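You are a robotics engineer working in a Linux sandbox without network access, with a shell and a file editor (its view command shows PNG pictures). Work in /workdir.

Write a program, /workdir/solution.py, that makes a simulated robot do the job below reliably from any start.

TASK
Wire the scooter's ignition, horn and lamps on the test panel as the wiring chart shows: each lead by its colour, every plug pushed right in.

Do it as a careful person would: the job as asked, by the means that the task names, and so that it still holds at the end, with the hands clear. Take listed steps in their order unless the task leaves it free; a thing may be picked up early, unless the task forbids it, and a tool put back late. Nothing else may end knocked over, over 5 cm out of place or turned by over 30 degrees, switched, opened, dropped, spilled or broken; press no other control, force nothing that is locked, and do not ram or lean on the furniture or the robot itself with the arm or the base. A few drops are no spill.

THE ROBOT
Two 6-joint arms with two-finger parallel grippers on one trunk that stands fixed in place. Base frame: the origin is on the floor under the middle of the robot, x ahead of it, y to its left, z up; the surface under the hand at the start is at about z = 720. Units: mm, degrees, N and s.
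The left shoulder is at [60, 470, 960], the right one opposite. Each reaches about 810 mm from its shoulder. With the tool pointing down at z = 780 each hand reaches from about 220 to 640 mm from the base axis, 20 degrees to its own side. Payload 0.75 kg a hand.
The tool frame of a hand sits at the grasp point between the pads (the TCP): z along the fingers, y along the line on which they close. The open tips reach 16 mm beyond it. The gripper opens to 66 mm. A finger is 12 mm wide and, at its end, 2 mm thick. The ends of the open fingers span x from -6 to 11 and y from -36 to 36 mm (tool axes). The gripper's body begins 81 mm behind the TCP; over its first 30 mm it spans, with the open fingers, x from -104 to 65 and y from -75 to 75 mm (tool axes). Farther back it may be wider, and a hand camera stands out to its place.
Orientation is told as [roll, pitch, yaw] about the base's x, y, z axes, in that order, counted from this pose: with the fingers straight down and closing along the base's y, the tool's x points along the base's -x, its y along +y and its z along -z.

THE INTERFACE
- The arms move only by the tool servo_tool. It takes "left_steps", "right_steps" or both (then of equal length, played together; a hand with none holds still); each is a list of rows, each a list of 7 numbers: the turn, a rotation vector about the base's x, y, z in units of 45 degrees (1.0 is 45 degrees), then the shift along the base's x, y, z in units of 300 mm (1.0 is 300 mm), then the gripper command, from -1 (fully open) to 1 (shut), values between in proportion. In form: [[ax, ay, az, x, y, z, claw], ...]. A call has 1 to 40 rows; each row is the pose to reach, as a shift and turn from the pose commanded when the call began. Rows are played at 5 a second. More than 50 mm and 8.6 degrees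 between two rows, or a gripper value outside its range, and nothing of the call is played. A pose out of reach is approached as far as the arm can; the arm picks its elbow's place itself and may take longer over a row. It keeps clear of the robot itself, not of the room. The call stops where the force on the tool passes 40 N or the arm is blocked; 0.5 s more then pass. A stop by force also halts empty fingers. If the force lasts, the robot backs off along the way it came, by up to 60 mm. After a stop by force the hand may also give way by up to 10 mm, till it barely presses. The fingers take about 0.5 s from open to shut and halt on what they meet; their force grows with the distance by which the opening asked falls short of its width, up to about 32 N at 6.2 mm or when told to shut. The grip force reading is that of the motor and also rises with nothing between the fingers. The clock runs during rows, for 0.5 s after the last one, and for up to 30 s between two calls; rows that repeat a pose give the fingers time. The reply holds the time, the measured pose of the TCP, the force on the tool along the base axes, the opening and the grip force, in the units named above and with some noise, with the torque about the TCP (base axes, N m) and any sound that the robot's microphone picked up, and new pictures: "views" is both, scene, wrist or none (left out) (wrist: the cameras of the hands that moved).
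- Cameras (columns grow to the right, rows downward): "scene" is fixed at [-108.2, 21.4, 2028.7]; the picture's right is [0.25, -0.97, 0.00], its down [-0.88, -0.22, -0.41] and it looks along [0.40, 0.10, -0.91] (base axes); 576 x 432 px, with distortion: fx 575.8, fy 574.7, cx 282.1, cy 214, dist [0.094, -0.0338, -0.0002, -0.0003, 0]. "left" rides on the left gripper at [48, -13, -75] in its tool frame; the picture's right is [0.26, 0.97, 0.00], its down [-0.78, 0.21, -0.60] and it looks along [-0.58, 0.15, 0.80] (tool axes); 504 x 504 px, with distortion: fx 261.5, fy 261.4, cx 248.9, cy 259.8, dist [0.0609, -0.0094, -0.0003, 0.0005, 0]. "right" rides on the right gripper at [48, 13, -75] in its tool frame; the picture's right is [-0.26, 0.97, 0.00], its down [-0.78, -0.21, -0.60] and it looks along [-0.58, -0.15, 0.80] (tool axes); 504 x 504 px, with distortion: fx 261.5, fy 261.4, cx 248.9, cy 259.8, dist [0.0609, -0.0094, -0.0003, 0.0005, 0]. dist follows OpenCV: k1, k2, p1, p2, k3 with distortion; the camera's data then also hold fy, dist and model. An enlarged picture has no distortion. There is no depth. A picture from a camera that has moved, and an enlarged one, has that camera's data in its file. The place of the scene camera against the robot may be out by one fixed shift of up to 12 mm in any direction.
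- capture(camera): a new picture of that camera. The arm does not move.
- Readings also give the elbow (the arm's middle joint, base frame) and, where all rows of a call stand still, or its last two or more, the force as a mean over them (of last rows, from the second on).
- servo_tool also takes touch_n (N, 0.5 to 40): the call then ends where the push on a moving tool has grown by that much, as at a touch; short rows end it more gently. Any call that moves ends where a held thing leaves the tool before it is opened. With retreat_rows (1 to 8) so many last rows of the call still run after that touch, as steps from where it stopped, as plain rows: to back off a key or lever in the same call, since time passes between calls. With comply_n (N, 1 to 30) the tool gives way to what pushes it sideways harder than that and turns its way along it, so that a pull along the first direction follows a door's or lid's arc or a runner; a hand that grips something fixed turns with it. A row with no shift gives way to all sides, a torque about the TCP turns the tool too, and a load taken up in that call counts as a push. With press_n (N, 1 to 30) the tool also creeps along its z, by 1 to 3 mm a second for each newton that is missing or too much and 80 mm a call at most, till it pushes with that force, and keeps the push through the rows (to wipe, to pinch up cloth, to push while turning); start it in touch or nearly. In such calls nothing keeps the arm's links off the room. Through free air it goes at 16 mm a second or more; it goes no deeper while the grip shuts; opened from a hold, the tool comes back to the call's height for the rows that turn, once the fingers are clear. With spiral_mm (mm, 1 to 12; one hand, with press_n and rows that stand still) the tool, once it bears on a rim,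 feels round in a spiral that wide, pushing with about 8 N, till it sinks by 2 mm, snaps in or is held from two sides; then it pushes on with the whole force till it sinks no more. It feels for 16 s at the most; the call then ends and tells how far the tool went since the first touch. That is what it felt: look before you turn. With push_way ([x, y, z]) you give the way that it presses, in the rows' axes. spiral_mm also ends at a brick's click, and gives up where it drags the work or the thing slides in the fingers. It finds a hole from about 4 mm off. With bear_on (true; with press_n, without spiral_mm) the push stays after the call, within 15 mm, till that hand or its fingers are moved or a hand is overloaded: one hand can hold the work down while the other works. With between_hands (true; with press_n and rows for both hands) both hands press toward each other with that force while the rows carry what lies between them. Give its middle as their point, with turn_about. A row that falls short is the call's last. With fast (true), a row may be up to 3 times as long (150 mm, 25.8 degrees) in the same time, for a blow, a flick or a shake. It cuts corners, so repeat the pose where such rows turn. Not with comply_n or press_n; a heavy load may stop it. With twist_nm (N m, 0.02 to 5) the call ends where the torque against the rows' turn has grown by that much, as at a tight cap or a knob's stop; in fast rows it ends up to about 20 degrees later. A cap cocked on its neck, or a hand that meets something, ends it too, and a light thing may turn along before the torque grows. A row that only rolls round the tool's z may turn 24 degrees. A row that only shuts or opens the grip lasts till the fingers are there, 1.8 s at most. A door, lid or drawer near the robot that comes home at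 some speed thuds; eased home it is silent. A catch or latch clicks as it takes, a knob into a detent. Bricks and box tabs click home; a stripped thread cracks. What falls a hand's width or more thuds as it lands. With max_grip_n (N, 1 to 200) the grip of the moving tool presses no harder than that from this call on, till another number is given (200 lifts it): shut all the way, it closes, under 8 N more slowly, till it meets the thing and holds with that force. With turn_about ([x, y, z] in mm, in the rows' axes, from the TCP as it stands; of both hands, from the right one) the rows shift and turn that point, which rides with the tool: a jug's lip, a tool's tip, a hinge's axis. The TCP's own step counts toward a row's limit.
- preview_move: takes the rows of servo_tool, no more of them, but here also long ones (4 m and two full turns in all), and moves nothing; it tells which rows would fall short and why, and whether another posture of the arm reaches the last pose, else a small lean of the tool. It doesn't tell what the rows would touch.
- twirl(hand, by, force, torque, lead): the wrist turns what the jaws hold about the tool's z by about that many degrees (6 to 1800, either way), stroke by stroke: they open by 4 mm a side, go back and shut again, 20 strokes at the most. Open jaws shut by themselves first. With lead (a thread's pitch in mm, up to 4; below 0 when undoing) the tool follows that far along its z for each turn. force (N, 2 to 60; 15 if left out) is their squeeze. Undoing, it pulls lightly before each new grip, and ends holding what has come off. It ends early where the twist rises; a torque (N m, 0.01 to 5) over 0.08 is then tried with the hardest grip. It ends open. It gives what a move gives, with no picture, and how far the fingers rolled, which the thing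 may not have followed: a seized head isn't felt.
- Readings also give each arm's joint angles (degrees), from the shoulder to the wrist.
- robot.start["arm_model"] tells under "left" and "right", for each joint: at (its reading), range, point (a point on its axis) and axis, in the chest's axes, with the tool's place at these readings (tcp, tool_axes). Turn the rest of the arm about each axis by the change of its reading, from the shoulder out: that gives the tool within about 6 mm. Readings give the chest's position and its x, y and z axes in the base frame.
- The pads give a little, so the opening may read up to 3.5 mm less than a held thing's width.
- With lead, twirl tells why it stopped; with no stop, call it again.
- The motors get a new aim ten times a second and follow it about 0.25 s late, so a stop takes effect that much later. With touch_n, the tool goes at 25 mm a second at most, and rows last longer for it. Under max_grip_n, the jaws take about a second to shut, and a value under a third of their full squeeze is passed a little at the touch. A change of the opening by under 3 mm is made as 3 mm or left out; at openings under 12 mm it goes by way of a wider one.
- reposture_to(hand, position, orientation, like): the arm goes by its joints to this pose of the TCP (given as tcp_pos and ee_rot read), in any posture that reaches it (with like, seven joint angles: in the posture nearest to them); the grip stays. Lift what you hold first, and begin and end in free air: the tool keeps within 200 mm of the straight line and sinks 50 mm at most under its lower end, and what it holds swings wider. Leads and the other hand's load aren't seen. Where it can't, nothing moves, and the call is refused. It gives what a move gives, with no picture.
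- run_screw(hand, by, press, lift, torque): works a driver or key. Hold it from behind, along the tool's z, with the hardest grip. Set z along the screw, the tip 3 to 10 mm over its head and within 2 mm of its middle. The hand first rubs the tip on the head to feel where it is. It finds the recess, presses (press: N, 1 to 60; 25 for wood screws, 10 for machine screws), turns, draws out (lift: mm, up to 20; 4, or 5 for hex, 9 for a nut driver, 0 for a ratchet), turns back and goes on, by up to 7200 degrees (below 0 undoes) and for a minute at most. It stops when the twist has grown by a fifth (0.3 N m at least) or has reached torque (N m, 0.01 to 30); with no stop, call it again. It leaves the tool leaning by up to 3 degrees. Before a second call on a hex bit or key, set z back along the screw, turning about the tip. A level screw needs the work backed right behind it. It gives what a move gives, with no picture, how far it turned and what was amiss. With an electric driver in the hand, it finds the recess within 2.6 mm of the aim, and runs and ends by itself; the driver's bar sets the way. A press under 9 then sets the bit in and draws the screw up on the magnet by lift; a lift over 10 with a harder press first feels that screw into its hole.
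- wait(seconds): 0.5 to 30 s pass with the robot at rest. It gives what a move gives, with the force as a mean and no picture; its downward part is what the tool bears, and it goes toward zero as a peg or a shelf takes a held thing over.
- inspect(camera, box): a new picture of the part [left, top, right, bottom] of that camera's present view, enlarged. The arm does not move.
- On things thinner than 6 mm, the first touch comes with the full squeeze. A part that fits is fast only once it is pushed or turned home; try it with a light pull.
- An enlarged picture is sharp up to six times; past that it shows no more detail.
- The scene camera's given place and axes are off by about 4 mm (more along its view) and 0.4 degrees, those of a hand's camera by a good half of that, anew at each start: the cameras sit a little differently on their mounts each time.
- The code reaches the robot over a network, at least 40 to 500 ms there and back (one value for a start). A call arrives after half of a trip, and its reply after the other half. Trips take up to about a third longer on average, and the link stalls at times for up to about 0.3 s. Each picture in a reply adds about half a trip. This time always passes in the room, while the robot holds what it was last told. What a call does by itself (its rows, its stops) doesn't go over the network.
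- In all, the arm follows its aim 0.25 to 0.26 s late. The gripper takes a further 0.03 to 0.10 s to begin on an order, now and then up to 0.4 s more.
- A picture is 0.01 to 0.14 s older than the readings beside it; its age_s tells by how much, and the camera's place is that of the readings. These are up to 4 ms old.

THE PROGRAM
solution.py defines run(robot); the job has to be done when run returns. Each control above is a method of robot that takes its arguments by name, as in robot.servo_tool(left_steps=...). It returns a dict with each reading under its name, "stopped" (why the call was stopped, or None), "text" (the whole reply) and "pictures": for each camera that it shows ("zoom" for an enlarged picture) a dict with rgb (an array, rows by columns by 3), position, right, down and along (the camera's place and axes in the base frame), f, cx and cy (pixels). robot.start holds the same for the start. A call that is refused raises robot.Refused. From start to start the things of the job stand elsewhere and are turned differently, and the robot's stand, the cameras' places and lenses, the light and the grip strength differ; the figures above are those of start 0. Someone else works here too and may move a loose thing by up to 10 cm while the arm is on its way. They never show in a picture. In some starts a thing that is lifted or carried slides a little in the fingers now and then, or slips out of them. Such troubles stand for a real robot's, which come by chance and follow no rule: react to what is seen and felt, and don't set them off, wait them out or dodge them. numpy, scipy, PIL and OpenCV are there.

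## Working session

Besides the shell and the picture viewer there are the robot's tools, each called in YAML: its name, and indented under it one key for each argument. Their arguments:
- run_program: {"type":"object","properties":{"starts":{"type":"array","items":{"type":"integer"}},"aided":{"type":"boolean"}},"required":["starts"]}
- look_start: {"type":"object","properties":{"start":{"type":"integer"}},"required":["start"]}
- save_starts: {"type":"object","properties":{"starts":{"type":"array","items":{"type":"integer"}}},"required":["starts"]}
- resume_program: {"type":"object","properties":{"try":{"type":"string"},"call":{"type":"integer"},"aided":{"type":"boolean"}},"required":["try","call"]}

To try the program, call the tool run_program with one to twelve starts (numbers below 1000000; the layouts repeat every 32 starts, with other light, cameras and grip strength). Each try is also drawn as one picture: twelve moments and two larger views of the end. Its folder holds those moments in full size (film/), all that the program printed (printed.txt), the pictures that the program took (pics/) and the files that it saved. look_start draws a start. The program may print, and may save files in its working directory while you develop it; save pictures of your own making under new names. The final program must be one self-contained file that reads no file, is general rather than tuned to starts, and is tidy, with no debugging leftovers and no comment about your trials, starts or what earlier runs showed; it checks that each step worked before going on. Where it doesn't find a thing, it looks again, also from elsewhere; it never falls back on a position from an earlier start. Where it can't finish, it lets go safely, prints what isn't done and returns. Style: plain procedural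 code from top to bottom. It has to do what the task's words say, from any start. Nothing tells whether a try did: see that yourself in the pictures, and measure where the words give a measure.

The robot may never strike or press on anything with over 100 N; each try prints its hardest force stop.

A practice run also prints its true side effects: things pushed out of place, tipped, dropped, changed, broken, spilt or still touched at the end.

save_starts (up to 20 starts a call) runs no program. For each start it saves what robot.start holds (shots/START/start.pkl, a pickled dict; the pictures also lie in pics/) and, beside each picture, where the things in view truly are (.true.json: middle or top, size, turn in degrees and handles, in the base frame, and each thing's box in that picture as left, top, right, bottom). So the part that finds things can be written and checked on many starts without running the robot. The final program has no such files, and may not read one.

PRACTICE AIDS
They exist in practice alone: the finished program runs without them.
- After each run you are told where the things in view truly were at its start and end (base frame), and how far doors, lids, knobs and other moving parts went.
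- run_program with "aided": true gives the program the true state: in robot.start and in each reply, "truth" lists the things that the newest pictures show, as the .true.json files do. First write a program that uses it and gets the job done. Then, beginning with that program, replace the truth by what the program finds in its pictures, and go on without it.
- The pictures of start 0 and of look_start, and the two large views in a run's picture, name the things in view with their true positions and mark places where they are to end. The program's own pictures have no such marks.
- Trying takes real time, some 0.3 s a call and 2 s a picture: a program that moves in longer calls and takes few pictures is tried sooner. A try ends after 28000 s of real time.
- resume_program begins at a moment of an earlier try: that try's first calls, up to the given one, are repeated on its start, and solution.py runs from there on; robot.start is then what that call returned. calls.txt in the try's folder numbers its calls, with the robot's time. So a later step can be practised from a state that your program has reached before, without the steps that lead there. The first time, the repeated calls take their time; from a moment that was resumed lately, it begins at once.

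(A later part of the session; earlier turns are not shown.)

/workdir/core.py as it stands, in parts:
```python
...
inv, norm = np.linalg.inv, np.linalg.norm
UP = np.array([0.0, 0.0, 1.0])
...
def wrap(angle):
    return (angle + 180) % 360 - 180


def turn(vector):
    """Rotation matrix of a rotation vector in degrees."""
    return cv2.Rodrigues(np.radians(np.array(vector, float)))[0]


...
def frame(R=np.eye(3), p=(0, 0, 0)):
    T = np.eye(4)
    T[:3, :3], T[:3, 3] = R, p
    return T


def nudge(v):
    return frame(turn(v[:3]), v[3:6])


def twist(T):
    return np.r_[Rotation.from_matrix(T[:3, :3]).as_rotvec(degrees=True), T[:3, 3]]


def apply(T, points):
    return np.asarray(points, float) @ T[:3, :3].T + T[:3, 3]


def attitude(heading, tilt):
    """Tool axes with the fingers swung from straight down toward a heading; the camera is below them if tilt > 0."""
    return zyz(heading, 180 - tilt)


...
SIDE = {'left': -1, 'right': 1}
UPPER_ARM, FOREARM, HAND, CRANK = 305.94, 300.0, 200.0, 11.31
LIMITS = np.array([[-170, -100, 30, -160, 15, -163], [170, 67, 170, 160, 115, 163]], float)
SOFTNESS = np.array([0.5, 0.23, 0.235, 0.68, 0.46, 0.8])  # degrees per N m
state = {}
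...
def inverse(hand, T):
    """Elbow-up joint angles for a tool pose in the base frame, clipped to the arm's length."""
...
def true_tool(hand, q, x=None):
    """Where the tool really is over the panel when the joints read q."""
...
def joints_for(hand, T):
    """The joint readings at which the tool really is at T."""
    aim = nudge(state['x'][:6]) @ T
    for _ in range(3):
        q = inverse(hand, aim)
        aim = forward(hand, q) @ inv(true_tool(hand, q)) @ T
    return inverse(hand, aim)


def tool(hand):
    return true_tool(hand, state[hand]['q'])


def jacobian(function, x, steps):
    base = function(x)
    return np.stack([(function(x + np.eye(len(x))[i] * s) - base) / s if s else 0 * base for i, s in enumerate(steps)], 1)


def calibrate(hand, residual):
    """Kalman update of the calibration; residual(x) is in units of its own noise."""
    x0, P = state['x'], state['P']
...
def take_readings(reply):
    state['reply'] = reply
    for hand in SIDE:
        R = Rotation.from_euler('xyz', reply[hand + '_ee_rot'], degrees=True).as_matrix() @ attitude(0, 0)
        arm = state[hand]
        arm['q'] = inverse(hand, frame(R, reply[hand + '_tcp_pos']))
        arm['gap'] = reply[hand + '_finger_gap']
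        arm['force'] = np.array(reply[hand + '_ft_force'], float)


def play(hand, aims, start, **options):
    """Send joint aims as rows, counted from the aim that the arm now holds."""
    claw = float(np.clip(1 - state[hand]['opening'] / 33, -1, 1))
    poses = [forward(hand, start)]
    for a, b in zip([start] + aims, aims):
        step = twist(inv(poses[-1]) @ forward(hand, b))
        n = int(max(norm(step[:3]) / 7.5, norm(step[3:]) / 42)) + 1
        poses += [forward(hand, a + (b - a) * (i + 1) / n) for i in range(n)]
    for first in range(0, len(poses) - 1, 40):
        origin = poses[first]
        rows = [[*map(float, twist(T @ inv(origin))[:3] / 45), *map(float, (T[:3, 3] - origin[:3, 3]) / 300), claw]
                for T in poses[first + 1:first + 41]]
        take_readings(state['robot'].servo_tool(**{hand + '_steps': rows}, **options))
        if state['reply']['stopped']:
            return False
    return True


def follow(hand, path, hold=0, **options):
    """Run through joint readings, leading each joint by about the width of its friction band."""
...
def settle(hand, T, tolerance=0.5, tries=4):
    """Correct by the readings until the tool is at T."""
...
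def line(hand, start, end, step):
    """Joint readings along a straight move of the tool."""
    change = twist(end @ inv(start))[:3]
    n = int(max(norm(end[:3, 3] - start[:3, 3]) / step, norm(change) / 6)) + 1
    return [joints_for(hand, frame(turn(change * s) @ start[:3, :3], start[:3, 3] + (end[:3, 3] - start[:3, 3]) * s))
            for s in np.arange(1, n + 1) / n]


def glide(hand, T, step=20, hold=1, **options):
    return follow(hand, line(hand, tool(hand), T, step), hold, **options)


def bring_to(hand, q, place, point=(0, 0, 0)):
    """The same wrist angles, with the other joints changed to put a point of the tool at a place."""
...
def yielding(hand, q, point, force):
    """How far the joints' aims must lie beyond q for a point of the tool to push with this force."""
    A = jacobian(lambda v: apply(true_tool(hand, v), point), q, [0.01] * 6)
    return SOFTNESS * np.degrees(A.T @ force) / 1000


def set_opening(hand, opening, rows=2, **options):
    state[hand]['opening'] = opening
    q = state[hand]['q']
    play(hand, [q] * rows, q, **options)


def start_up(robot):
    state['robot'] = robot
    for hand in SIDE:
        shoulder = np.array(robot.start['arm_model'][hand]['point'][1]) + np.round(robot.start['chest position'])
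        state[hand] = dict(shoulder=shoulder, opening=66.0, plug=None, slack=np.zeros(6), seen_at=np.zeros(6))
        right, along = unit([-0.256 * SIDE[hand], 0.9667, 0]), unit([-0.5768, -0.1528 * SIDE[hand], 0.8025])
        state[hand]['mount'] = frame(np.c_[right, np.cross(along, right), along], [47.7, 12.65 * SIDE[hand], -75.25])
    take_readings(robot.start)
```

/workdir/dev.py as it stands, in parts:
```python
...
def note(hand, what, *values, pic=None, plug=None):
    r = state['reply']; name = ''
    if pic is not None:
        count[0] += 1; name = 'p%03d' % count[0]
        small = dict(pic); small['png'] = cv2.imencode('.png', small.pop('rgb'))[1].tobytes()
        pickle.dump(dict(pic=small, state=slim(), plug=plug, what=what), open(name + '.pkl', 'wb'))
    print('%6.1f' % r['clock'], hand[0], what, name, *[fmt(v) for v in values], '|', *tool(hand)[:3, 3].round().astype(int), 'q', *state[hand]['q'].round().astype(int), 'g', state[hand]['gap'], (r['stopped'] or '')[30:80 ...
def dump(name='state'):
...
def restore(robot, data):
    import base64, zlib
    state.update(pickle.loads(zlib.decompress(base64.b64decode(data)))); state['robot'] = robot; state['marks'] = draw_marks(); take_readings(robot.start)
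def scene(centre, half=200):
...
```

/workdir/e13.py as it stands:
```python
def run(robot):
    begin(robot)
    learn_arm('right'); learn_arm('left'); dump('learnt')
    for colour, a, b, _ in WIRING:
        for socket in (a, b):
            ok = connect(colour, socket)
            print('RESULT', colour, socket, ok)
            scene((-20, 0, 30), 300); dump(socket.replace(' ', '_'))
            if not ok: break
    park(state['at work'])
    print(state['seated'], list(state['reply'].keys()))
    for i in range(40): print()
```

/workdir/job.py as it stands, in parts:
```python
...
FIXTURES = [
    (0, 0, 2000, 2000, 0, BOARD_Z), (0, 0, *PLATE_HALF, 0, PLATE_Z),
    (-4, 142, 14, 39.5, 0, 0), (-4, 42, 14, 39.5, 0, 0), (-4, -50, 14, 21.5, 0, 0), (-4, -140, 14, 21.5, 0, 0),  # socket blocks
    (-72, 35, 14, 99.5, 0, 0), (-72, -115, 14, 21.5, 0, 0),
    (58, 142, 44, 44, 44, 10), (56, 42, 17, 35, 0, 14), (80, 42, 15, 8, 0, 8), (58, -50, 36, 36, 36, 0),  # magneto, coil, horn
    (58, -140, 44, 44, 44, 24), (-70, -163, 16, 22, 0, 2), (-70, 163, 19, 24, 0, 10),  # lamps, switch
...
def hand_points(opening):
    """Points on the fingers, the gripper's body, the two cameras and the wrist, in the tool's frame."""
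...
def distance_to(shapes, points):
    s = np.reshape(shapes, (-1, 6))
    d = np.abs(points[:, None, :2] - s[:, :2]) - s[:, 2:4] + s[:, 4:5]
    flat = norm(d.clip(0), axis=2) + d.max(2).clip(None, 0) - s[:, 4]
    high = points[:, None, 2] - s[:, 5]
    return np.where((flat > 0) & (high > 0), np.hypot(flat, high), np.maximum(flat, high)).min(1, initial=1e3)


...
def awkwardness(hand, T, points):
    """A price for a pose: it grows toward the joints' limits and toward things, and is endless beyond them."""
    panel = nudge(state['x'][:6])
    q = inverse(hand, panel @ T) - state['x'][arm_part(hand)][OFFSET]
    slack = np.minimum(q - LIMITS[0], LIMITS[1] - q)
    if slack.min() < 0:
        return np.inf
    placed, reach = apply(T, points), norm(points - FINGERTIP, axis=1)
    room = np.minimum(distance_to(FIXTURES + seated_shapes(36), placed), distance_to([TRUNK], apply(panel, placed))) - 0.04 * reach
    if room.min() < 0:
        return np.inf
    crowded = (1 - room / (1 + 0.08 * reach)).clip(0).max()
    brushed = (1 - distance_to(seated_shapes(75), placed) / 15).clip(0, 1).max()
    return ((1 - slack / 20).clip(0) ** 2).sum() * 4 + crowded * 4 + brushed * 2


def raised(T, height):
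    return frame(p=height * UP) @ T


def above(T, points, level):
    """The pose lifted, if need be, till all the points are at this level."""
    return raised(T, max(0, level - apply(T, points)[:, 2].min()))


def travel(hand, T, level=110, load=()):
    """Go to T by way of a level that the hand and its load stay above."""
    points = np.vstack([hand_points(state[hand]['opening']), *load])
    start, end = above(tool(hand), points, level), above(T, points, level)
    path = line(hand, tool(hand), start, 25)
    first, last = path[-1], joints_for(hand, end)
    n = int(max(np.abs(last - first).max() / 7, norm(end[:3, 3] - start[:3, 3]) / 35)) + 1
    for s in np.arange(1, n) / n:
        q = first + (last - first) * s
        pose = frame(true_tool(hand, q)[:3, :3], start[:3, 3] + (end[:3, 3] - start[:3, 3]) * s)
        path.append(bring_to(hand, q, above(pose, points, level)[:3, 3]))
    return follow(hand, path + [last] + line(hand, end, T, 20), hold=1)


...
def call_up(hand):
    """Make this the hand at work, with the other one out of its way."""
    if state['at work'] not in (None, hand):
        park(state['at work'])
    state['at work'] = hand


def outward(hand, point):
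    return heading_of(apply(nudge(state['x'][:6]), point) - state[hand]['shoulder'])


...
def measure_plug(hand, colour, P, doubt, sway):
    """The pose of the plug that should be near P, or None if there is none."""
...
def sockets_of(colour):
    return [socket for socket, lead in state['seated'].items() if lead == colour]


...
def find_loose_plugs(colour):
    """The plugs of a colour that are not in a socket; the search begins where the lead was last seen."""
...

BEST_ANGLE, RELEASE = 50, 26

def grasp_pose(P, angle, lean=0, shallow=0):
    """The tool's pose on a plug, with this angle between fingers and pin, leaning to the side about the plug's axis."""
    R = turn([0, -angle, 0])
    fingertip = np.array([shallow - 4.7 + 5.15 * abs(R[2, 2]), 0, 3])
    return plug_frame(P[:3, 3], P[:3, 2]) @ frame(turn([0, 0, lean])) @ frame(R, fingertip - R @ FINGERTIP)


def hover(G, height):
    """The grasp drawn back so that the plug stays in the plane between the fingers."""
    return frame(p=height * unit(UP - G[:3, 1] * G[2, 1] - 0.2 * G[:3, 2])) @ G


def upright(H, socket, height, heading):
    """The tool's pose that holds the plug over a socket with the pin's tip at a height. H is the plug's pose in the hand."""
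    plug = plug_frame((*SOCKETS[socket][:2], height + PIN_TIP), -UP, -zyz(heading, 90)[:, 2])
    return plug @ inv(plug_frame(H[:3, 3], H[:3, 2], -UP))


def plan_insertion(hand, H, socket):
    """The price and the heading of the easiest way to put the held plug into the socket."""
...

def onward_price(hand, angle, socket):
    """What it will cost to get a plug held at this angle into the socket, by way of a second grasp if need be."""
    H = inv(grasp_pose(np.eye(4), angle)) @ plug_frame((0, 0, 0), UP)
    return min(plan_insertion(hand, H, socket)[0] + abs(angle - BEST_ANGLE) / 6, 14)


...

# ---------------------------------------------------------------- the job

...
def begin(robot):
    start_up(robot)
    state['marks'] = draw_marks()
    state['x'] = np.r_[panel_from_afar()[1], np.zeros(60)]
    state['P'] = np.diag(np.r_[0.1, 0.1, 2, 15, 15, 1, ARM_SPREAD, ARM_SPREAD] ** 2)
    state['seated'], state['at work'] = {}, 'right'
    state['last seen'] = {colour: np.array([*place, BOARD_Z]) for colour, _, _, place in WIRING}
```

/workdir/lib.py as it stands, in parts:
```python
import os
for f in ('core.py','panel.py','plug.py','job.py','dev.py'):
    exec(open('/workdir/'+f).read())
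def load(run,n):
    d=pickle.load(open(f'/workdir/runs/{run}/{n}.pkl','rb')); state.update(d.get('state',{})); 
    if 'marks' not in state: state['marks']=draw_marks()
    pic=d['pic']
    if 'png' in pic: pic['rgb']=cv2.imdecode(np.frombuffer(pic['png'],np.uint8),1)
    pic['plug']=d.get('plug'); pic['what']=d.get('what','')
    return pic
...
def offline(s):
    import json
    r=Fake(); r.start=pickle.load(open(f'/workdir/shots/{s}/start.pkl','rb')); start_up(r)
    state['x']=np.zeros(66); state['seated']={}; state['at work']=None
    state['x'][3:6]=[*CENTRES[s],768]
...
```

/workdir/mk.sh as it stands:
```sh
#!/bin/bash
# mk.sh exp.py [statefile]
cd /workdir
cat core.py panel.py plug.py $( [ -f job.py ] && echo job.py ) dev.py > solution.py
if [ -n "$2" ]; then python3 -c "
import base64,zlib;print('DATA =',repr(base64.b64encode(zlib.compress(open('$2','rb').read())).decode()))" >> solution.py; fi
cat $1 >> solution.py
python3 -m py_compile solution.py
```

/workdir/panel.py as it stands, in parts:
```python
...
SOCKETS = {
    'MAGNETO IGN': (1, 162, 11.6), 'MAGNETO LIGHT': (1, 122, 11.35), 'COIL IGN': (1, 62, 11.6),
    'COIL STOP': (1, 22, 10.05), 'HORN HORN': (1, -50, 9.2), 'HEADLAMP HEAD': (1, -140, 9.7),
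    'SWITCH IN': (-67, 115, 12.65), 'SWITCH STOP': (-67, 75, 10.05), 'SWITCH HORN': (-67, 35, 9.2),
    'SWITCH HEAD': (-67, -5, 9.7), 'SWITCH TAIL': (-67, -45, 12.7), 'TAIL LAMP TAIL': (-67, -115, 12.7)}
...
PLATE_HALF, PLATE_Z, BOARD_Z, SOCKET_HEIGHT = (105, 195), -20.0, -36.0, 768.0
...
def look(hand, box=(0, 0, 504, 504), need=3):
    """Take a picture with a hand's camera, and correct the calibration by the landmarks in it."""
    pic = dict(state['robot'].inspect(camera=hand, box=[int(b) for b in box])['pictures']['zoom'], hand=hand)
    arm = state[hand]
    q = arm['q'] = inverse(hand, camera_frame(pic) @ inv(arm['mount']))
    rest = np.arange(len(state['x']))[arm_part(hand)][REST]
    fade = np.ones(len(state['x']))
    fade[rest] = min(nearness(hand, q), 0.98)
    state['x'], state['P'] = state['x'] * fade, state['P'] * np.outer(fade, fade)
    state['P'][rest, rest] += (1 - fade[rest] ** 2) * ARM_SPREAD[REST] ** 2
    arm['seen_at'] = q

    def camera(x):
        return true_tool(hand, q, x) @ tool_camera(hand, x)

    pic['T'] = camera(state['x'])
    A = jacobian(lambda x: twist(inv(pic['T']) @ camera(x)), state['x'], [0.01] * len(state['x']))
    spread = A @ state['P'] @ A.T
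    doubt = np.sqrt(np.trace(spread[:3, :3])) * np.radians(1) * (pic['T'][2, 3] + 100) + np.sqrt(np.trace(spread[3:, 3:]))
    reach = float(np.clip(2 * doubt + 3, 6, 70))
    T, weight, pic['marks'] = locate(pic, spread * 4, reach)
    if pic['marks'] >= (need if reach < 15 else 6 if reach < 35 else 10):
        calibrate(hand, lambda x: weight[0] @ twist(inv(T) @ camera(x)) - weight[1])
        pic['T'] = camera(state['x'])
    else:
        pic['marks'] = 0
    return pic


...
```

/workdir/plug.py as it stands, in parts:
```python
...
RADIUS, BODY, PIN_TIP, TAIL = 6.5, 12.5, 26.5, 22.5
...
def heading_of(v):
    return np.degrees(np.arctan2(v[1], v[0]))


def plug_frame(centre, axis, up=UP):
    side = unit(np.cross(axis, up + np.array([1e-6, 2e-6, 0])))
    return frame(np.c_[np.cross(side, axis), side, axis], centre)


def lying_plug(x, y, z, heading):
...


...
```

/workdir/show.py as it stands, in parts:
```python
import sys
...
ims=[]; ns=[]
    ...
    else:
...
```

View /workdir/tmp/m.png

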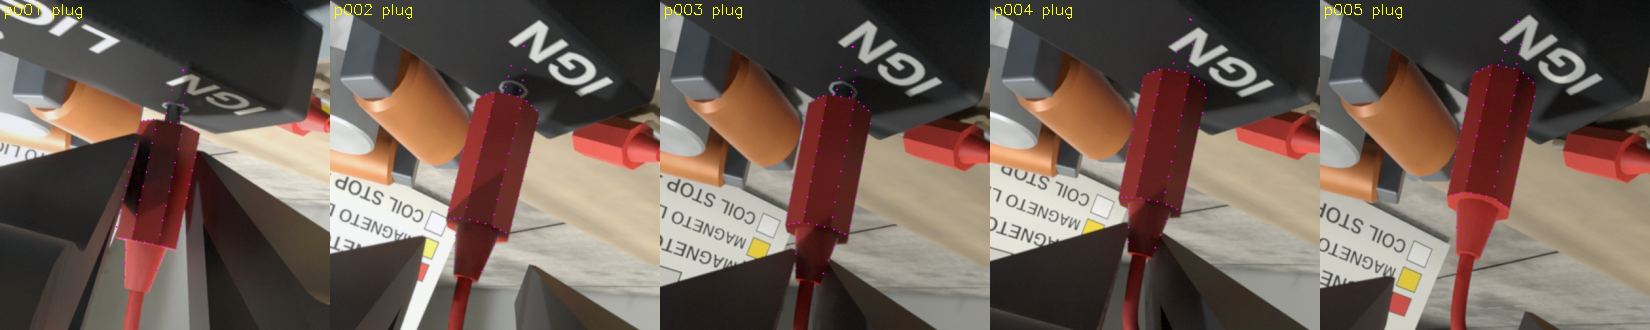

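```bash
cd /workdir && awk '$1>755 && $1<895' runs/019_start7/printed.txt | sed -e 's/  */ /g' | grep -vE " held | plug " | cut -c1-260 | head -24; awk '$1>785 && $1<830' runs/019_start7/printed.txt | sed -e 's/  */ /g' | grep -E " held | plug " | cut -c1-150
```

```text
 757.2 l scene p136 | -19 21 26 q -63 41 106 83 59 -139 g 19.8 
 762.5 r overlook p137 [80.0 -255.0 -36.0] 7 | 47 -277 129 q 38 30 79 1 57 -2 g 65.9 
 762.5 l options ((inf, left, 0), (inf, left, 1), (-17.10, right, 0), (-15.56, right, 1)) | -25 31 71 q -63 34 106 73 62 -121 g 29.2 
 762.5 r grasp 3.97 (32, 50, 0, 0) | 47 -277 129 q 38 30 79 1 57 -2 g 65.9 
 781.1 r down [-0.4 0.0 -0.0 0.6 1.2 -0.7] | 64 -263 -18 q 26 49 85 58 41 72 g 32.0 
 784.3 r insertion 0.75 25 | 65 -263 10 q 26 45 86 55 43 76 g 12.6 
 796.6 r over p144 0 | 25 -68 74 q 62 51 67 -61 33 85 g 12.6 
 806.9 r enter [33.4 -12.2 35.8] [32.5 -11.1 35.0] [32.2 -11.1 34.7] [31.9 -11.3 34.6] [31.7 -11.3 34.4] [31.5 -11.2 34.1] [31.4 -11.1 33.6] [31.3 -11.1 33.4] [31.1 -11.1 33.2] [31.1 -11.2 32.9] | 23 -67 71 q 62 51 67 -61 33 85 g 12.6 
 807.8 r insertion 0.74 25 | 23 -68 71 q 62 51 67 -61 33 85 g 12.6 
 812.9 r over p148 0 | 22 -68 70 q 62 51 67 -61 33 85 g 12.6 
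 823.1 r enter [30.4 -12.2 31.4] [30.0 -11.4 31.4] [30.0 -11.4 31.2] [29.8 -11.4 31.1] [29.8 -11.5 31.0] [29.7 -11.2 30.7] [29.6 -11.3 30.6] [29.6 -11.3 30.5] [29.5 -11.3 30.4] [29.5 -11.3 30.2] | 21 -67 68 q 62 51 67 -61 33 85 g 12.6 
 824.1 r insertion 0.74 25 | 21 -68 68 q 62 51 67 -61 33 86 g 12.6 
 829.9 r over p152 0 | 21 -68 67 q 62 51 67 -61 33 86 g 12.6 
 840.5 r enter [29.2 -12.9 29.5] [29.1 -11.6 29.2] [29.1 -11.6 29.1] [29.0 -11.6 29.0] [29.0 -11.6 28.9] [29.0 -11.6 28.9] [28.9 -11.8 29.0] [28.8 -11.8 28.9] [28.8 -11.8 28.9] [28.8 -11.8 28.8] | 21 -67 67 q 62 51 67 -61 33 85 g 12.6 
 841.5 r insertion 0.74 25 | 21 -68 66 q 62 51 67 -61 33 85 g 12.6 
 847.3 r over p156 0 | 21 -68 66 q 62 51 67 -61 33 85 g 12.6 
 858.1 r enter [28.5 -12.6 27.9] [28.6 -11.9 28.0] [28.6 -11.9 28.0] [28.6 -11.9 27.9] [28.5 -11.9 27.9] [28.5 -11.9 27.8] [28.5 -11.9 27.8] [28.5 -11.9 27.8] [28.5 -11.9 27.7] [28.5 -11.9 27.7] | 21 -67 66 q 62 51 67 -61 33 85 g 12.6 
 859.0 r insertion 0.74 25 | 21 -68 66 q 62 51 67 -61 33 85 g 12.6 
 864.5 r over p160 0 | 21 -68 66 q 62 51 67 -61 33 85 g 12.6 
 875.3 r enter [28.8 -13.0 27.7] [28.8 -11.9 27.4] [28.8 -11.9 27.4] [28.8 -11.9 27.4] [28.8 -11.9 27.3] [28.7 -11.9 27.3] [28.7 -11.9 27.3] [28.7 -11.9 27.3] [28.7 -11.9 27.2] [28.7 -11.9 27.2] | 21 -67 65 q 62 51 67 -61 33 85 g 12.6 
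 876.2 r insertion 0.74 25 | 21 -68 65 q 62 51 67 -61 33 85 g 12.6 
 881.5 r over p164 0 | 21 -68 65 q 62 51 67 -61 33 85 g 12.6 
 891.8 r enter [28.6 -12.9 26.9] [28.3 -12.0 27.1] [28.3 -12.0 27.1] [28.2 -12.0 27.1] [28.2 -12.0 27.0] [28.2 -12.0 27.0] [28.2 -12.0 27.0] [28.2 -12.0 27.0] [28.2 -12.0 27.0] [28.2 -12.0 27.0] | 20 -67 65 q 62 51 67 -61 33 85 g 12.6 
 892.8 r lay down 3.73 ([-150.0 -200.0 -27.5], [-0.50 0.87 -0.00]) | 21 -68 65 q 62 51 67 -61 33 85 g 12.6 
 793.6 r plug p143 green 0.47 0.72 [34.4 -66.7 65.9] [-0.04 0.05 -1.00] | 25 -71 78 q 61 50 66 -56 34 81 g 12.6 
 793.6 r held True [2.5 -0.1 15.5] 51.07 | 25 -71 78 q 61 50 66 -56 34 81 g 12.6 
 796.6 r plug p145 green 0.44 0.70 [34.7 -63.9 62.2] [-0.01 0.06 -1.00] | 25 -68 74 q 62 51 67 -61 33 85 g 12.6 
 796.6 r held True [2.5 -0.0 15.3] 50.94 | 25 -68 74 q 62 51 67 -61 33 85 g 12.6 
 807.8 r plug p146 green 0.42 0.73 [32.3 -64.0 59.1] [-0.02 0.06 -1.00] | 23 -68 71 q 62 51 67 -61 33 85 g 12.6 
 807.8 r held True [2.5 -0.1 15.4] 50.94 | 23 -68 71 q 62 51 67 -61 33 85 g 12.6 
 810.4 r plug p147 green 0.48 0.74 [32.0 -63.9 58.5] [-0.02 0.06 -1.00] | 22 -68 70 q 62 51 67 -61 33 85 g 12.6 
 810.4 r held True [2.5 -0.0 15.4] 50.94 | 22 -68 70 q 62 51 67 -61 33 85 g 12.6 
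 812.9 r plug p149 green 0.42 0.72 [31.8 -63.7 57.9] [-0.02 0.05 -1.00] | 22 -68 69 q 62 51 67 -61 33 85 g 12.6 
 812.9 r held True [2.5 -0.1 15.5] 51.02 | 22 -68 69 q 62 51 67 -61 33 85 g 12.6 
 824.1 r plug p150 green 0.43 0.68 [30.5 -64.1 56.4] [-0.00 0.05 -1.00] | 21 -68 68 q 62 51 67 -61 33 86 g 12.6 
 824.1 r held True [2.6 0.0 15.1] 50.03 | 21 -68 68 q 62 51 67 -61 33 86 g 12.6 
 826.9 r plug p151 green 0.45 0.72 [30.7 -64.1 56.0] [-0.02 0.05 -1.00] | 21 -68 68 q 62 51 67 -61 33 86 g 12.6 
 826.9 r held True [2.5 -0.1 15.4] 50.88 | 21 -68 68 q 62 51 67 -61 33 86 g 12.6 
 829.9 r plug p153 green 0.40 0.68 [30.1 -64.3 55.9] [0.01 0.05 -1.00] | 21 -68 67 q 62 51 67 -61 33 86 g 12.6 
 829.9 r held True [2.7 0.0 14.8] 49.66 | 21 -68 67 q 62 51 67 -61 33 86 g 12.6 
```

```bash
cd /workdir && awk '$1>112 && $1<215' runs/019_start7/printed.txt | sed -e 's/  */ /g' | grep -E " plug |scene|overlook|lay" | cut -c1-120; python3 show.py 019_start7 4 400 24-27 32-33 38-39
```

```text
 114.3 l scene p023 | -15 152 34 q -52 31 121 80 55 -144 g 26.3 
 120.6 l overlook p024 [62.3 253.1 -28.4] 0 | 71 249 147 q -12 23 86 1 72 1 g 65.9 
 120.6 l plug p025 red 1.00 0.90 [31.3 224.8 -24.3] [0.92 -0.07 -0.38] | 71 249 147 q -12 23 86 1 72 1 g 65.9 
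 134.6 l plug p026 red 0.99 0.91 [35.9 221.1 -29.0] [0.95 0.32 -0.03] | 21 221 33 q -22 21 117 22 30 152 g 32.0 
 138.6 l plug p027 red 1.00 0.92 [36.1 220.5 -29.3] [0.95 0.31 -0.01] | 34 221 21 q -16 30 101 0 49 148 g 24.1 
 140.5 l plug p028 red 0.97 0.86 [36.1 220.6 -28.9] [0.95 0.31 -0.01] | 37 221 -6 q -16 34 102 1 45 148 g 24.1 
 148.0 l plug p029 red 0.59 0.79 [35.0 221.7 0.6] [0.95 0.31 -0.01] | 34 221 13 q -16 31 102 1 48 148 g 12.6 
 148.0 l lay down 4.29 ([-150.0 80.0 -27.5], [0.00 -1.00 0.00]) | 34 221 13 q -16 31 102 1 48 148 g 12.6 
 161.1 l plug p030 red 0.94 0.72 [-145.4 80.6 2.7] [-0.02 -1.00 0.01] | -145 82 15 q -48 20 122 0 38 -135 g 12.6 
 173.4 l overlook p031 [-150.7 80.9 -27.7] 47 | -144 71 157 q -49 5 111 1 66 2 g 65.9 
 173.4 l plug p032 red 1.00 0.81 [-150.2 84.7 -27.8] [-0.90 -0.43 0.01] | -144 71 157 q -49 5 111 1 66 2 g 65.9 
 183.1 l plug p033 red 0.99 0.89 [-150.3 84.3 -29.0] [-0.91 -0.42 -0.01] | -146 87 21 q -43 21 120 -11 45 -57 g 31.7 
 185.0 l plug p034 red 0.99 0.89 [-150.2 84.9 -29.4] [-0.90 -0.43 -0.02] | -148 86 -9 q -43 25 121 -13 38 -54 g 31.7 
 192.6 l plug p035 red 0.96 0.86 [-149.4 85.8 -0.5] [-0.91 -0.42 -0.02] | -148 86 11 q -44 22 121 -11 41 -56 g 12.6 
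 192.6 l lay down 3.21 ([-150.0 120.0 -27.5], [0.00 1.00 0.00]) | -148 86 11 q -44 22 121 -11 41 -56 g 12.6 
 201.0 l plug p036 red 0.86 0.84 [-147.9 120.4 -2.9] [-0.01 1.00 0.04] | -148 119 10 q -48 21 123 10 45 37 g 12.6 
 211.6 l overlook p037 [-150.4 121.6 -28.0] 38 | -142 111 153 q -45 -1 118 3 62 1 g 65.9 
 211.6 l plug p038 red 1.00 0.90 [-147.4 123.4 -29.1] [-0.89 0.46 -0.02] | -142 111 153 q -45 -1 118 3 62 1 g 65.9 
```

View /workdir/tmp/m.png

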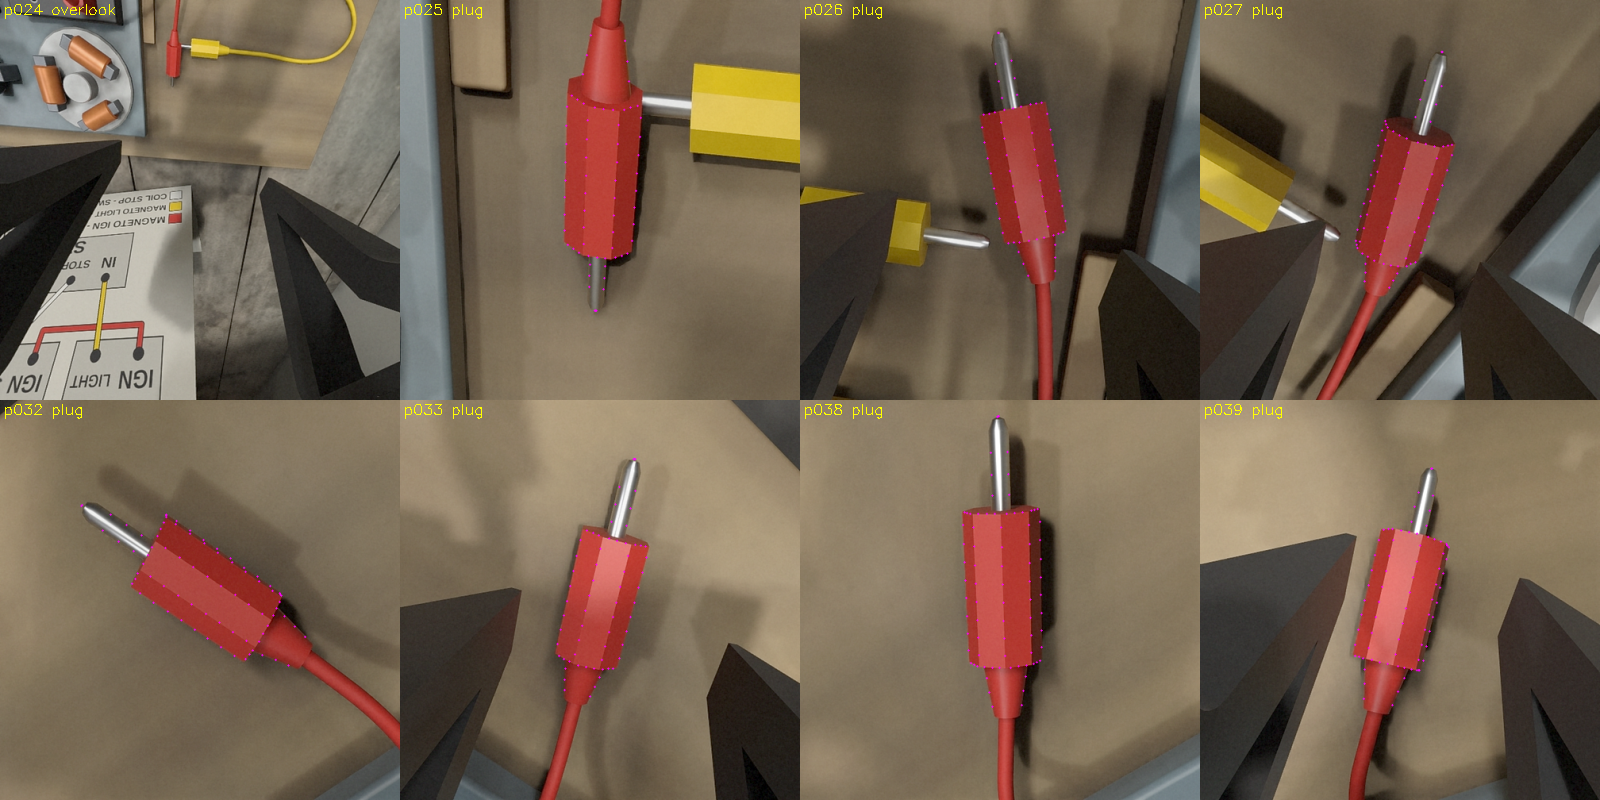

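```bash
cd /workdir && python3 - <<'EOF'
import pickle
print(pickle.load(open('shots/0/start.pkl','rb'))['arm_model']['left']['range'])
j=open('job.py').read()

j=j.replace('''    start, end = above(tool(hand), points, level), above(T, points, level)
    path = line(hand, tool(hand), start, 25)
    first, last = path[-1], joints_for(hand, end)
    n = int(max(np.abs(last - first).max() / 7, norm(end[:3, 3] - start[:3, 3]) / 35)) + 1
    for s in np.arange(1, n) / n:
        q = first + (last - first) * s
        pose = frame(true_tool(hand, q)[:3, :3], start[:3, 3] + (end[:3, 3] - start[:3, 3]) * s)
        path.append(bring_to(hand, q, above(pose, points, level)[:3, 3]))
    return follow(hand, path + [last] + line(hand, end, T, 20), hold=1)
''','''    for _ in range(3):
        start, end = above(tool(hand), points, level), above(T, points, level)
        path = line(hand, tool(hand), start, 25)
        first, last = path[-1], joints_for(hand, end)
        n = int(max(np.abs(last - first).max() / 7, norm(end[:3, 3] - start[:3, 3]) / 35)) + 1
        for s in np.arange(1, n) / n:
            q = first + (last - first) * s
            pose = frame(true_tool(hand, q)[:3, :3], start[:3, 3] + (end[:3, 3] - start[:3, 3]) * s)
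            path.append(bring_to(hand, q, above(pose, points, level)[:3, 3]))
        follow(hand, path + [last] + line(hand, end, T, 20), hold=1)
        if norm(tool(hand)[:3, 3] - T[:3, 3]) < 20:
            return True
        note(hand, 'SHORT', T[:3, 3])  # DEBUG
        if len(load) and not holding(hand):
            break
    return False
''')
j=j.replace('''def travel(hand''','''def holding(hand):
    return state[hand]['opening'] == 0 and 9 < state[hand]['gap'] < 16


def travel(hand''')
j=j.replace("    return ((1 - slack / 20).clip(0) ** 2).sum() * 4","    return ((1 - slack / [20, 20, 20, 20, 27, 20]).clip(0) ** 2).sum() * 4")

a=j.index('def onward_price'); b=j.index('# ---------------------------------------------------------------- the job')
j=j[:a]+'''def insertion_price(hand, angle, socket):
    """What it will cost to put a plug that is held at this angle straight into the socket."""
    key = hand, angle, socket, len(state['seated'])
    if key not in state['prices']:
        H = inv(grasp_pose(np.eye(4), angle)) @ plug_frame((0, 0, 0), UP)
        state['prices'][key] = plan_insertion(hand, H, socket)[0] + abs(angle - GOOD_ANGLES[0]) / 6
    return state['prices'][key]


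def plan_grasp(hand, P, socket):
    """The price and the figures of the best grasp on a plug; one that has to be followed by a second grasp costs more."""
    best = np.inf, None
    regrasp = min(min(insertion_price(hand, angle, socket) for angle in GOOD_ANGLES) + 9, 22)
    if inverse(hand, nudge(state['x'][:6]) @ frame(attitude(outward(hand, P[:3, 3]), 60), P[:3, 3]))[2] < LIMITS[0, 2]:
        return best
    for angle in GOOD_ANGLES + (75, 90, 105, 120):
        onward = min(insertion_price(hand, angle, socket), regrasp)
        for opening, shallow in ((32, 0), (24, 1.4), (21, 2.9)):
            points = hand_points(opening)
            for lean in sorted([-7, 7, *range(-180, 180, 12)], key=abs):
                G = grasp_pose(P, angle, lean, shallow)
                price = onward + shallow * 1.5 + 4 * (1 + G[2, 2])
                if price < best[0] and G[2, 2] < -0.45:
                    price += awkwardness(hand, G, points)
                    if price < best[0]:
                        best = price, (opening, angle, lean, shallow)
    return best


def check_hold(hand, colour):
    """Whether the fingers hold a plug; its pose in the hand is measured anew."""
    arm = state[hand]
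    if not holding(hand):
        note(hand, 'LOST')  # DEBUG
        return False
    P = measure_plug(hand, colour, tool(hand) @ arm['plug'], 3, 0.2)
    if P is not None:
        arm['plug'] = inv(tool(hand)) @ P
    note(hand, 'held', P is not None, arm['plug'][:3, 3], np.degrees(np.arccos(arm['plug'][2, 2])))  # DEBUG
    return True


def let_go(hand):
    """Open a little and draw the fingers back."""
    set_opening(hand, RELEASE, rows=3)
    glide(hand, raised(tool(hand) @ frame(p=-14 * UP), 10), step=8, hold=0)


def close_on(hand, colour, P, grip):
    """From just over the plug, take it and lift it; tells whether it came."""
    P = measure_plug(hand, colour, P, 2, 0.1)
    if P is None:
        return False
    G = grasp_pose(P, *grip)
    glide(hand, G, step=3)
    settle(hand, G, tolerance=1, tries=2)
    note(hand, 'down', twist(inv(G) @ tool(hand)))  # DEBUG
    set_opening(hand, 0, rows=4)
    state[hand]['plug'] = inv(tool(hand)) @ P
    glide(hand, raised(G, 30), step=12)
    return check_hold(hand, colour)


def pick(hand, colour, P, socket):
    """Take the plug that was seen at P, and tell whether it came."""
    call_up(hand)
    for attempt in range(3):
        price, plan = plan_grasp(hand, P, socket)
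        note(hand, 'grasp', price, plan, P[:3, 3], heading_of(P[:3, 2]))  # DEBUG
        if plan is None:
            return False
        state[hand]['opening'], *grip = plan
        planned = P
        travel(hand, hover(grasp_pose(P, *grip), 40), 110 if attempt == 0 else -100)
        P = measure_plug(hand, colour, P, 5, 0.2)
        if P is None:
            return False
        if norm(P[:3, 3] - planned[:3, 3]) < 6 and P[:3, 2] @ planned[:3, 2] > 0.99:
            break
    glide(hand, hover(grasp_pose(P, *grip), 9), step=10)
    return close_on(hand, colour, P, grip)


def carry(hand, colour, T):
    """Bring the held plug to where the tool is at T, and tell whether it is there and still held."""
    H = state[hand]['plug']
    start, end = (apply(pose, H[:3, 3])[:2] for pose in (tool(hand), T))
    route = np.c_[np.linspace(start, end, 12), np.zeros(12)]
    loops = [(*SOCKETS[socket][:2], 7, 7, 7, 1) for socket, lead in state['seated'].items() if lead != colour]
    level = 75 if distance_to(loops, route).min() < 35 else 40 if distance_to(FIXTURES[1:2], route + PLATE_Z * UP).min() < 10 else -20
    return travel(hand, T, level if norm(end - start) > 20 else -100, [apply(H, PIN_TIP * UP)]) and check_hold(hand, colour)


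# ---------------------------------------------------------------- putting a plug down for a better hold

RESTS = [(-150, y) for y in range(-240, 241, 40)] + [(x, y) for x in (-90, -45, 0, 45, 90) for y in (-245, 245)]


def plan_rest(hand, colour, socket):
    """Where on the board to put the held plug: the tool's pose there, and the angle at which this hand is to take it again.
    Without an angle it is left to the other hand; the lead will then swing it round till the pin points away from the far end."""
    H, other = state[hand]['plug'], 'left' if hand == 'right' else 'right'
    held = inv(plug_frame(H[:3, 3], H[:3, 2], -UP))
    here = apply(tool(hand), H[:3, 3])[:2]
    anchors = [SOCKETS[seat][:2] for seat in sockets_of(colour)]
    root = (anchors + [state['last seen'][colour][:2]])[0]
    leads = [place[:2] for lead, place in state['last seen'].items() if lead != colour and len(sockets_of(lead)) < 2]
    points, best = hand_points(24), (np.inf, None, None)
    for place in np.array(RESTS):
        if any(norm(place - anchor) > 190 for anchor in anchors):
            continue
        cost = (norm(place - here) + norm(place - SOCKETS[socket][:2])) / 100 + sum(norm(place - lead) < 70 for lead in leads) * 8
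        away = heading_of(place - root)
        swung = lying_plug(*place, BOARD_Z + RADIUS + 1, away)
        handover = min(insertion_price(other, angle, socket) for angle in GOOD_ANGLES) + 4 + min(
            awkwardness(other, grasp_pose(swung, angle), points) + more for angle, more in ((50, 0), (58, 1), (90, 8)))
        for heading in range(-180, 180, 15):
            P = lying_plug(*place, BOARD_Z + RADIUS + 1, heading)
            T = P @ held
            price = cost + abs(wrap(heading - away)) / 60
            if price < best[0]:
                price += awkwardness(hand, raised(T, 3), points)
            for angle in (*GOOD_ANGLES, None) if price < best[0] else ():
                onward = insertion_price(hand, angle, socket) + awkwardness(hand, grasp_pose(P, angle), points) if angle else handover
                if price + onward < best[0]:
                    best = price + onward, T, angle
    note(hand, 'rest', best[0], best[2], None if best[1] is None else ((best[1] @ H)[:3, 3], heading_of((best[1] @ H)[:3, 2])))  # DEBUG
    return best[1:]


def lay_down(hand, colour, socket):
    """Put the held plug on the board and take it again at a better angle, or leave it there. Tells whether it is held."""
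    T, angle = plan_rest(hand, colour, socket)
    if T is None:
        glide(hand, raised(tool(hand), -60), step=5, touch_n=10)
    elif carry(hand, colour, raised(T, 20)):
        glide(hand, T, step=5)
    P = tool(hand) @ state[hand]['plug']
    state['last seen'][colour] = P[:3, 3]
    if angle and holding(hand) and P[2, 3] < BOARD_Z + 2 * RADIUS:
        set_opening(hand, 19, rows=3)
        P = lying_plug(*P[:2, 3], BOARD_Z + RADIUS, heading_of(P[:3, 2]))
        glide(hand, raised(grasp_pose(P, angle), 2), step=3)
        return close_on(hand, colour, P, [angle])
    let_go(hand)
    return False


# ---------------------------------------------------------------- plugging in

FINGER_CORNER = np.array([8.9, 0.0, 16.0])


def mouth(socket):
    return np.array([*SOCKETS[socket][:2], 0.0])


def steer(hand, point, place):
    follow(hand, [bring_to(hand, state[hand]['q'], place, point)], hold=1)


def enter(hand, target):
    """Steer the pin down into the socket's mouth, and tell whether it went in."""
    tip = apply(state[hand]['plug'], PIN_TIP * UP)
    trail = [apply(tool(hand), tip) - target]  # DEBUG
    for height in (6, 4, 3, 3, 3, 3):
        miss = apply(tool(hand), tip) - target
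        if norm(miss[:2]) > 0.9 or miss[2] > 4.5:
            steer(hand, tip, target + height * UP)
            trail.append(apply(tool(hand), tip) - target)  # DEBUG
    for height in (-1, -4, -6):
        if apply(tool(hand), tip)[2] > -3 and holding(hand):
            steer(hand, tip, target + height * UP)
            trail.append(apply(tool(hand), tip) - target)  # DEBUG
    note(hand, 'enter', *trail[-5:])  # DEBUG
    return apply(tool(hand), tip)[2] < -2.5 and holding(hand)


def push(hand, point, place, forces):
    """Press a point of the tool straight down, harder and harder till a snap is heard, and ease off. Tells whether it snapped."""
    arm = state[hand]
    q = bring_to(hand, arm['q'], place, point)
    aim, snaps = arm['q'] + arm['slack'], state['snaps']
    for force in forces:
        before, aim = aim, q + yielding(hand, q, point, -force * UP)
        if not play(hand, [(before + aim) / 2, aim, aim], before):
            aim = arm['q']
            break
        if state['snaps'] > snaps or norm(arm['force']) > 36:
            break
    note(hand, 'pushed', force, state['snaps'] > snaps, arm['force'], apply(tool(hand), point) - place * [1, 1, 0])  # DEBUG
    play(hand, [(aim + arm['q']) / 2, arm['q']], aim)
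    arm['slack'] = np.zeros(6)
    return state['snaps'] > snaps


def standing_plug(hand, colour, socket, height):
    """The height of the middle of the plug that stands in the socket, or None if none is seen there."""
    P = measure_plug(hand, colour, plug_frame(mouth(socket) + height * UP, -UP), 2, 0.1)
    if P is not None and P[2, 2] < -0.95 and norm(apply(P, BODY * UP)[:2] - mouth(socket)[:2]) < 4:
        return P[2, 3]


def push_by_tail(hand, colour, socket, height):
    """Take the standing plug by its tail, where the fingers cannot slide down, and push it home."""
    set_opening(hand, 22, rows=3)
    for _ in range(3):
        for _ in range(3):
            place = mouth(socket) + (height + BODY + 2.5) * UP
            if norm(apply(tool(hand), FINGER_CORNER) - place) > 1.8:
                steer(hand, FINGER_CORNER, place)
        seen = standing_plug(hand, colour, socket, height)
        if seen is None and measure_plug(hand, colour, plug_frame(mouth(socket) + height * UP, -UP), 8, 0.5) is not None:
            return False
        set_opening(hand, 0, rows=4)
        snapped = push(hand, FINGER_CORNER, mouth(socket) + (2 * BODY + 2) * UP, (12, 18, 23, 27, 30, 33))
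        set_opening(hand, 22, rows=3)
        height = standing_plug(hand, colour, socket, BODY + 1)
        if snapped or height is None or height < BODY + 0.8:
            return snapped or height is not None
    return False


def insert(hand, colour, socket):
    """Carry the held plug to the socket and push it home, and tell whether that worked."""
    arm = state[hand]
    for along, across in ((0, 0), (0, 0), (1.5, 0), (-1.5, 0), (0, 1.5), (0, -1.5)):
        price, heading = plan_insertion(hand, arm['plug'], socket)
        note(hand, 'insertion', price, heading)  # DEBUG
        if price == np.inf or not carry(hand, colour, upright(arm['plug'], socket, 22, heading)):
            return False
        if awkwardness(hand, upright(arm['plug'], socket, -15, heading), hand_points(RELEASE)) == np.inf:
            continue
        glide(hand, upright(arm['plug'], socket, 10, heading), step=8)
        pic = look(hand, (90, 0, 410, 320))
        note(hand, 'over', pic['marks'], pic=pic)  # DEBUG
        if not check_hold(hand, colour):
            return False
        if enter(hand, mouth(socket) + turn([0, 0, heading]) @ [along, across, 0]):
            if push(hand, apply(arm['plug'], PIN_TIP * UP), mouth(socket) - 10 * UP, (7, 12, 16)):
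                let_go(hand)
                return True
            P = tool(hand) @ arm['plug'] if check_hold(hand, colour) else None
            if P is not None and apply(P, PIN_TIP * UP)[2] < -5:
                home = push_by_tail(hand, colour, socket, P[2, 3])
                let_go(hand)
                return home
        glide(hand, raised(tool(hand), 20), step=5)
        if not check_hold(hand, colour):
            return False
    return False


def connect(colour, socket):
    """Get a plug of this colour into the socket, and tell whether that worked."""
    for _ in range(6):
        plugs = find_loose_plugs(colour)
        if not plugs:
            return False
        options = [(plan_grasp(hand, P, socket)[0] - norm(P[:3, 3] - mouth(socket)) / 50, hand, i) for hand in SIDE for i, P in enumerate(plugs)]
        note('left', 'options', options)  # DEBUG
        price, hand, i = min(options)
        state['last seen'][colour] = plugs[i - 1][:3, 3]
        if price == np.inf or not pick(hand, colour, plugs[i], socket):
            continue
        for _ in range(3):
            if insert(hand, colour, socket):
                state['seated'][socket] = colour
                return True
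            if not (holding(hand) and lay_down(hand, colour, socket)):
                break
    return False


'''+j[b:]
j=j.replace("BEST_ANGLE, RELEASE = 50, 26","GOOD_ANGLES, RELEASE = (50, 56, 61), 26")
j=j.replace("state['seated'], state['at work'] = {}, 'right'","state['seated'], state['prices'], state['at work'] = {}, {}, 'right'")
open('job.py','w').write(j)
c=open('core.py').read()
c=c.replace("[[-170, -100, 30, -160, 15, -163]","[[-170, -100, 30, -160, 8, -163]")
c=c.replace("    state['reply'] = reply\n","    state['reply'] = reply\n    state['snaps'] += 'heard: snap' in reply.get('text', '')\n")
c=c.replace("    state['robot'] = robot\n","    state['robot'], state['snaps'] = robot, 0\n")
c=c.replace("        if state['reply']['stopped']:\n","        if state['reply']['stopped']:\n            note(hand, 'STOP', state[hand]['force'], state['reply']['stopped'][:100])  # DEBUG\n")
open('core.py','w').write(c)
p=open('panel.py').read()
p=p.replace("    arm['seen_at'] = q\n","    state['P'][:6, :6] += np.diag([0, 0, 0.02, 0.15, 0.15, 0]) ** 2\n    arm['seen_at'] = q\n")
open('panel.py','w').write(p)
d=open('dev.py').read()
d=d.replace("state['robot'] = robot; state['marks']","state['robot'] = robot; state.setdefault('snaps', 0); state['prices'] = {}; state['marks']").replace(", (r['stopped'] or '')[30:80])",")")
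open('dev.py','w').write(d)
l=open('lib.py').read()
l=l.replace("state['seated']={};","state['seated']={}; state['prices']={};")
open('lib.py','w').write(l)
EOF
grep -h "heard" runs/0*/printed.txt | grep -o "heard: [a-z ,]*" | sort | uniq -c
./mk.sh e13.py
```

```text
[[-175.0, 175.0], [-104.0, 70.0], [0.0, 0.0], [2.0, 178.0], [-175.0, 175.0], [-105.0, 126.0], [-175.0, 175.0]]
     13 heard: snap
```

```bash
cd /workdir && sed -i "s/'heard: snap' in reply.get/'snap' in reply.get/" core.py && sed -i "s/print(state\['seated'\], list(state\['reply'\].keys()))/print(len(state['seated']))/; s/for i in range(40): print()/print(' ' * 3000)/" e13.py && ./mk.sh e13.py
```

```text
(no output)
```

run_program:
  starts: [2,1]

```text
start 2: the program ran to its end; ended at 1226 s after 703 calls; force stops 1, the hardest at 51 N; side effects: none; picture: runs/024_start2/film.png
truly, at the start (base frame, mm): red lead middle [576.0, 426.0, 735.0]; red plug middle [553.0, 342.0, 739.0], turned 1.0 degrees; red plug middle [601.0, 343.0, 739.0], turned 1.0 degrees; yellow lead middle [487.0, 425.0, 735.0]; yellow plug middle [463.0, 342.0, 739.0], turned 1.0 degrees; yellow plug middle [511.0, 342.0, 739.0], turned 1.0 degrees; white lead middle [396.0, 425.0, 735.0]; white plug middle [373.0, 341.0, 739.0], turned 1.0 degrees; white plug middle [421.0, 341.0, 739.0], turned 1.0 degrees; green lead middle [583.0, -242.0, 735.0]; green plug middle [557.0, -159.0, 739.0], turned 1.0 degrees; green plug middle [605.0, -158.0, 739.0], turned 1.0 degrees; blue lead middle [493.0, -243.0, 735.0]; blue plug middle [467.0, -159.0, 739.0], turned 1.0 degrees; blue plug middle [515.0, -159.0, 739.0], turned 1.0 degrees; purple lead middle [402.0, -244.0, 735.0]
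truly, at the end (base frame, mm): red lead middle [536.0, 214.0, 811.0]; red plug middle [494.0, 254.0, 779.0], turned -162.0 degrees; red plug middle [495.0, 154.0, 779.0], turned -122.0 degrees; yellow lead middle [460.0, 186.0, 841.0]; yellow plug middle [494.0, 214.0, 779.0], turned -165.0 degrees; yellow plug middle [426.0, 207.0, 779.0], turned -27.0 degrees; white lead middle [446.0, 105.0, 797.0]; white plug middle [426.0, 166.0, 779.0], turned -151.0 degrees; white plug middle [495.0, 114.0, 779.0], turned 13.0 degrees; green lead middle [439.0, 89.0, 797.0]; green plug middle [495.0, 42.0, 780.0], turned 10.0 degrees; green plug middle [427.0, 126.0, 782.0], turned 39.0 degrees; blue lead middle [441.0, 38.0, 793.0]; blue plug middle [496.0, -48.0, 779.0], turned 15.0 degrees; blue plug middle [428.0, 87.0, 781.0], turned -105.0 degrees; purple lead middle [400.0, 17.0, 811.0]

start 1: the program ran to its end; ended at 1217 s after 702 calls; force stops 0; side effects: none; picture: runs/024_start1/film.png
truly, at the start (base frame, mm): red lead middle [627.0, 482.0, 735.0]; red plug middle [604.0, 398.0, 739.0], turned 1.0 degrees; red plug middle [652.0, 399.0, 739.0], turned 1.0 degrees; yellow lead middle [537.0, 481.0, 735.0]; yellow plug middle [514.0, 397.0, 739.0], turned 1.0 degrees; yellow plug middle [562.0, 397.0, 739.0], turned 1.0 degrees; white lead middle [446.0, 480.0, 735.0]; white plug middle [424.0, 396.0, 739.0], turned 1.0 degrees; white plug middle [472.0, 396.0, 739.0], turned 1.0 degrees; green lead middle [635.0, -186.0, 735.0]; green plug middle [610.0, -103.0, 739.0], turned 1.0 degrees; green plug middle [658.0, -102.0, 739.0], turned 1.0 degrees; blue lead middle [545.0, -188.0, 735.0]; blue plug middle [520.0, -104.0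, 739.0], turned 1.0 degrees; blue plug middle [568.0, -104.0, 739.0], turned 1.0 degrees; purple lead middle [455.0, -189.0, 735.0]
truly, at the end (base frame, mm): red lead middle [574.0, 273.0, 840.0]; red plug middle [542.0, 309.0, 779.0], turned -147.0 degrees; red plug middle [544.0, 209.0, 782.0], turned -117.0 degrees; yellow lead middle [507.0, 241.0, 842.0]; yellow plug middle [542.0, 269.0, 779.0], turned -150.0 degrees; yellow plug middle [475.0, 261.0, 779.0], turned -7.0 degrees; white lead middle [504.0, 160.0, 802.0]; white plug middle [475.0, 221.0, 779.0], turned -153.0 degrees; white plug middle [545.0, 169.0, 779.0], turned 32.0 degrees; green lead middle [587.0, 17.0, 802.0]; green plug middle [546.0, 97.0, 779.0], turned 28.0 degrees; green plug middle [679.0, -52.0, 744.0], turned 172.0 degrees; blue lead middle [501.0, 62.0, 807.0]; blue plug middle [548.0, 7.0, 780.0], turned 16.0 degrees; blue plug middle [477.0, 141.0, 779.0], turned -133.0 degrees; purple lead middle [513.0, 56.0, 827.0]
```

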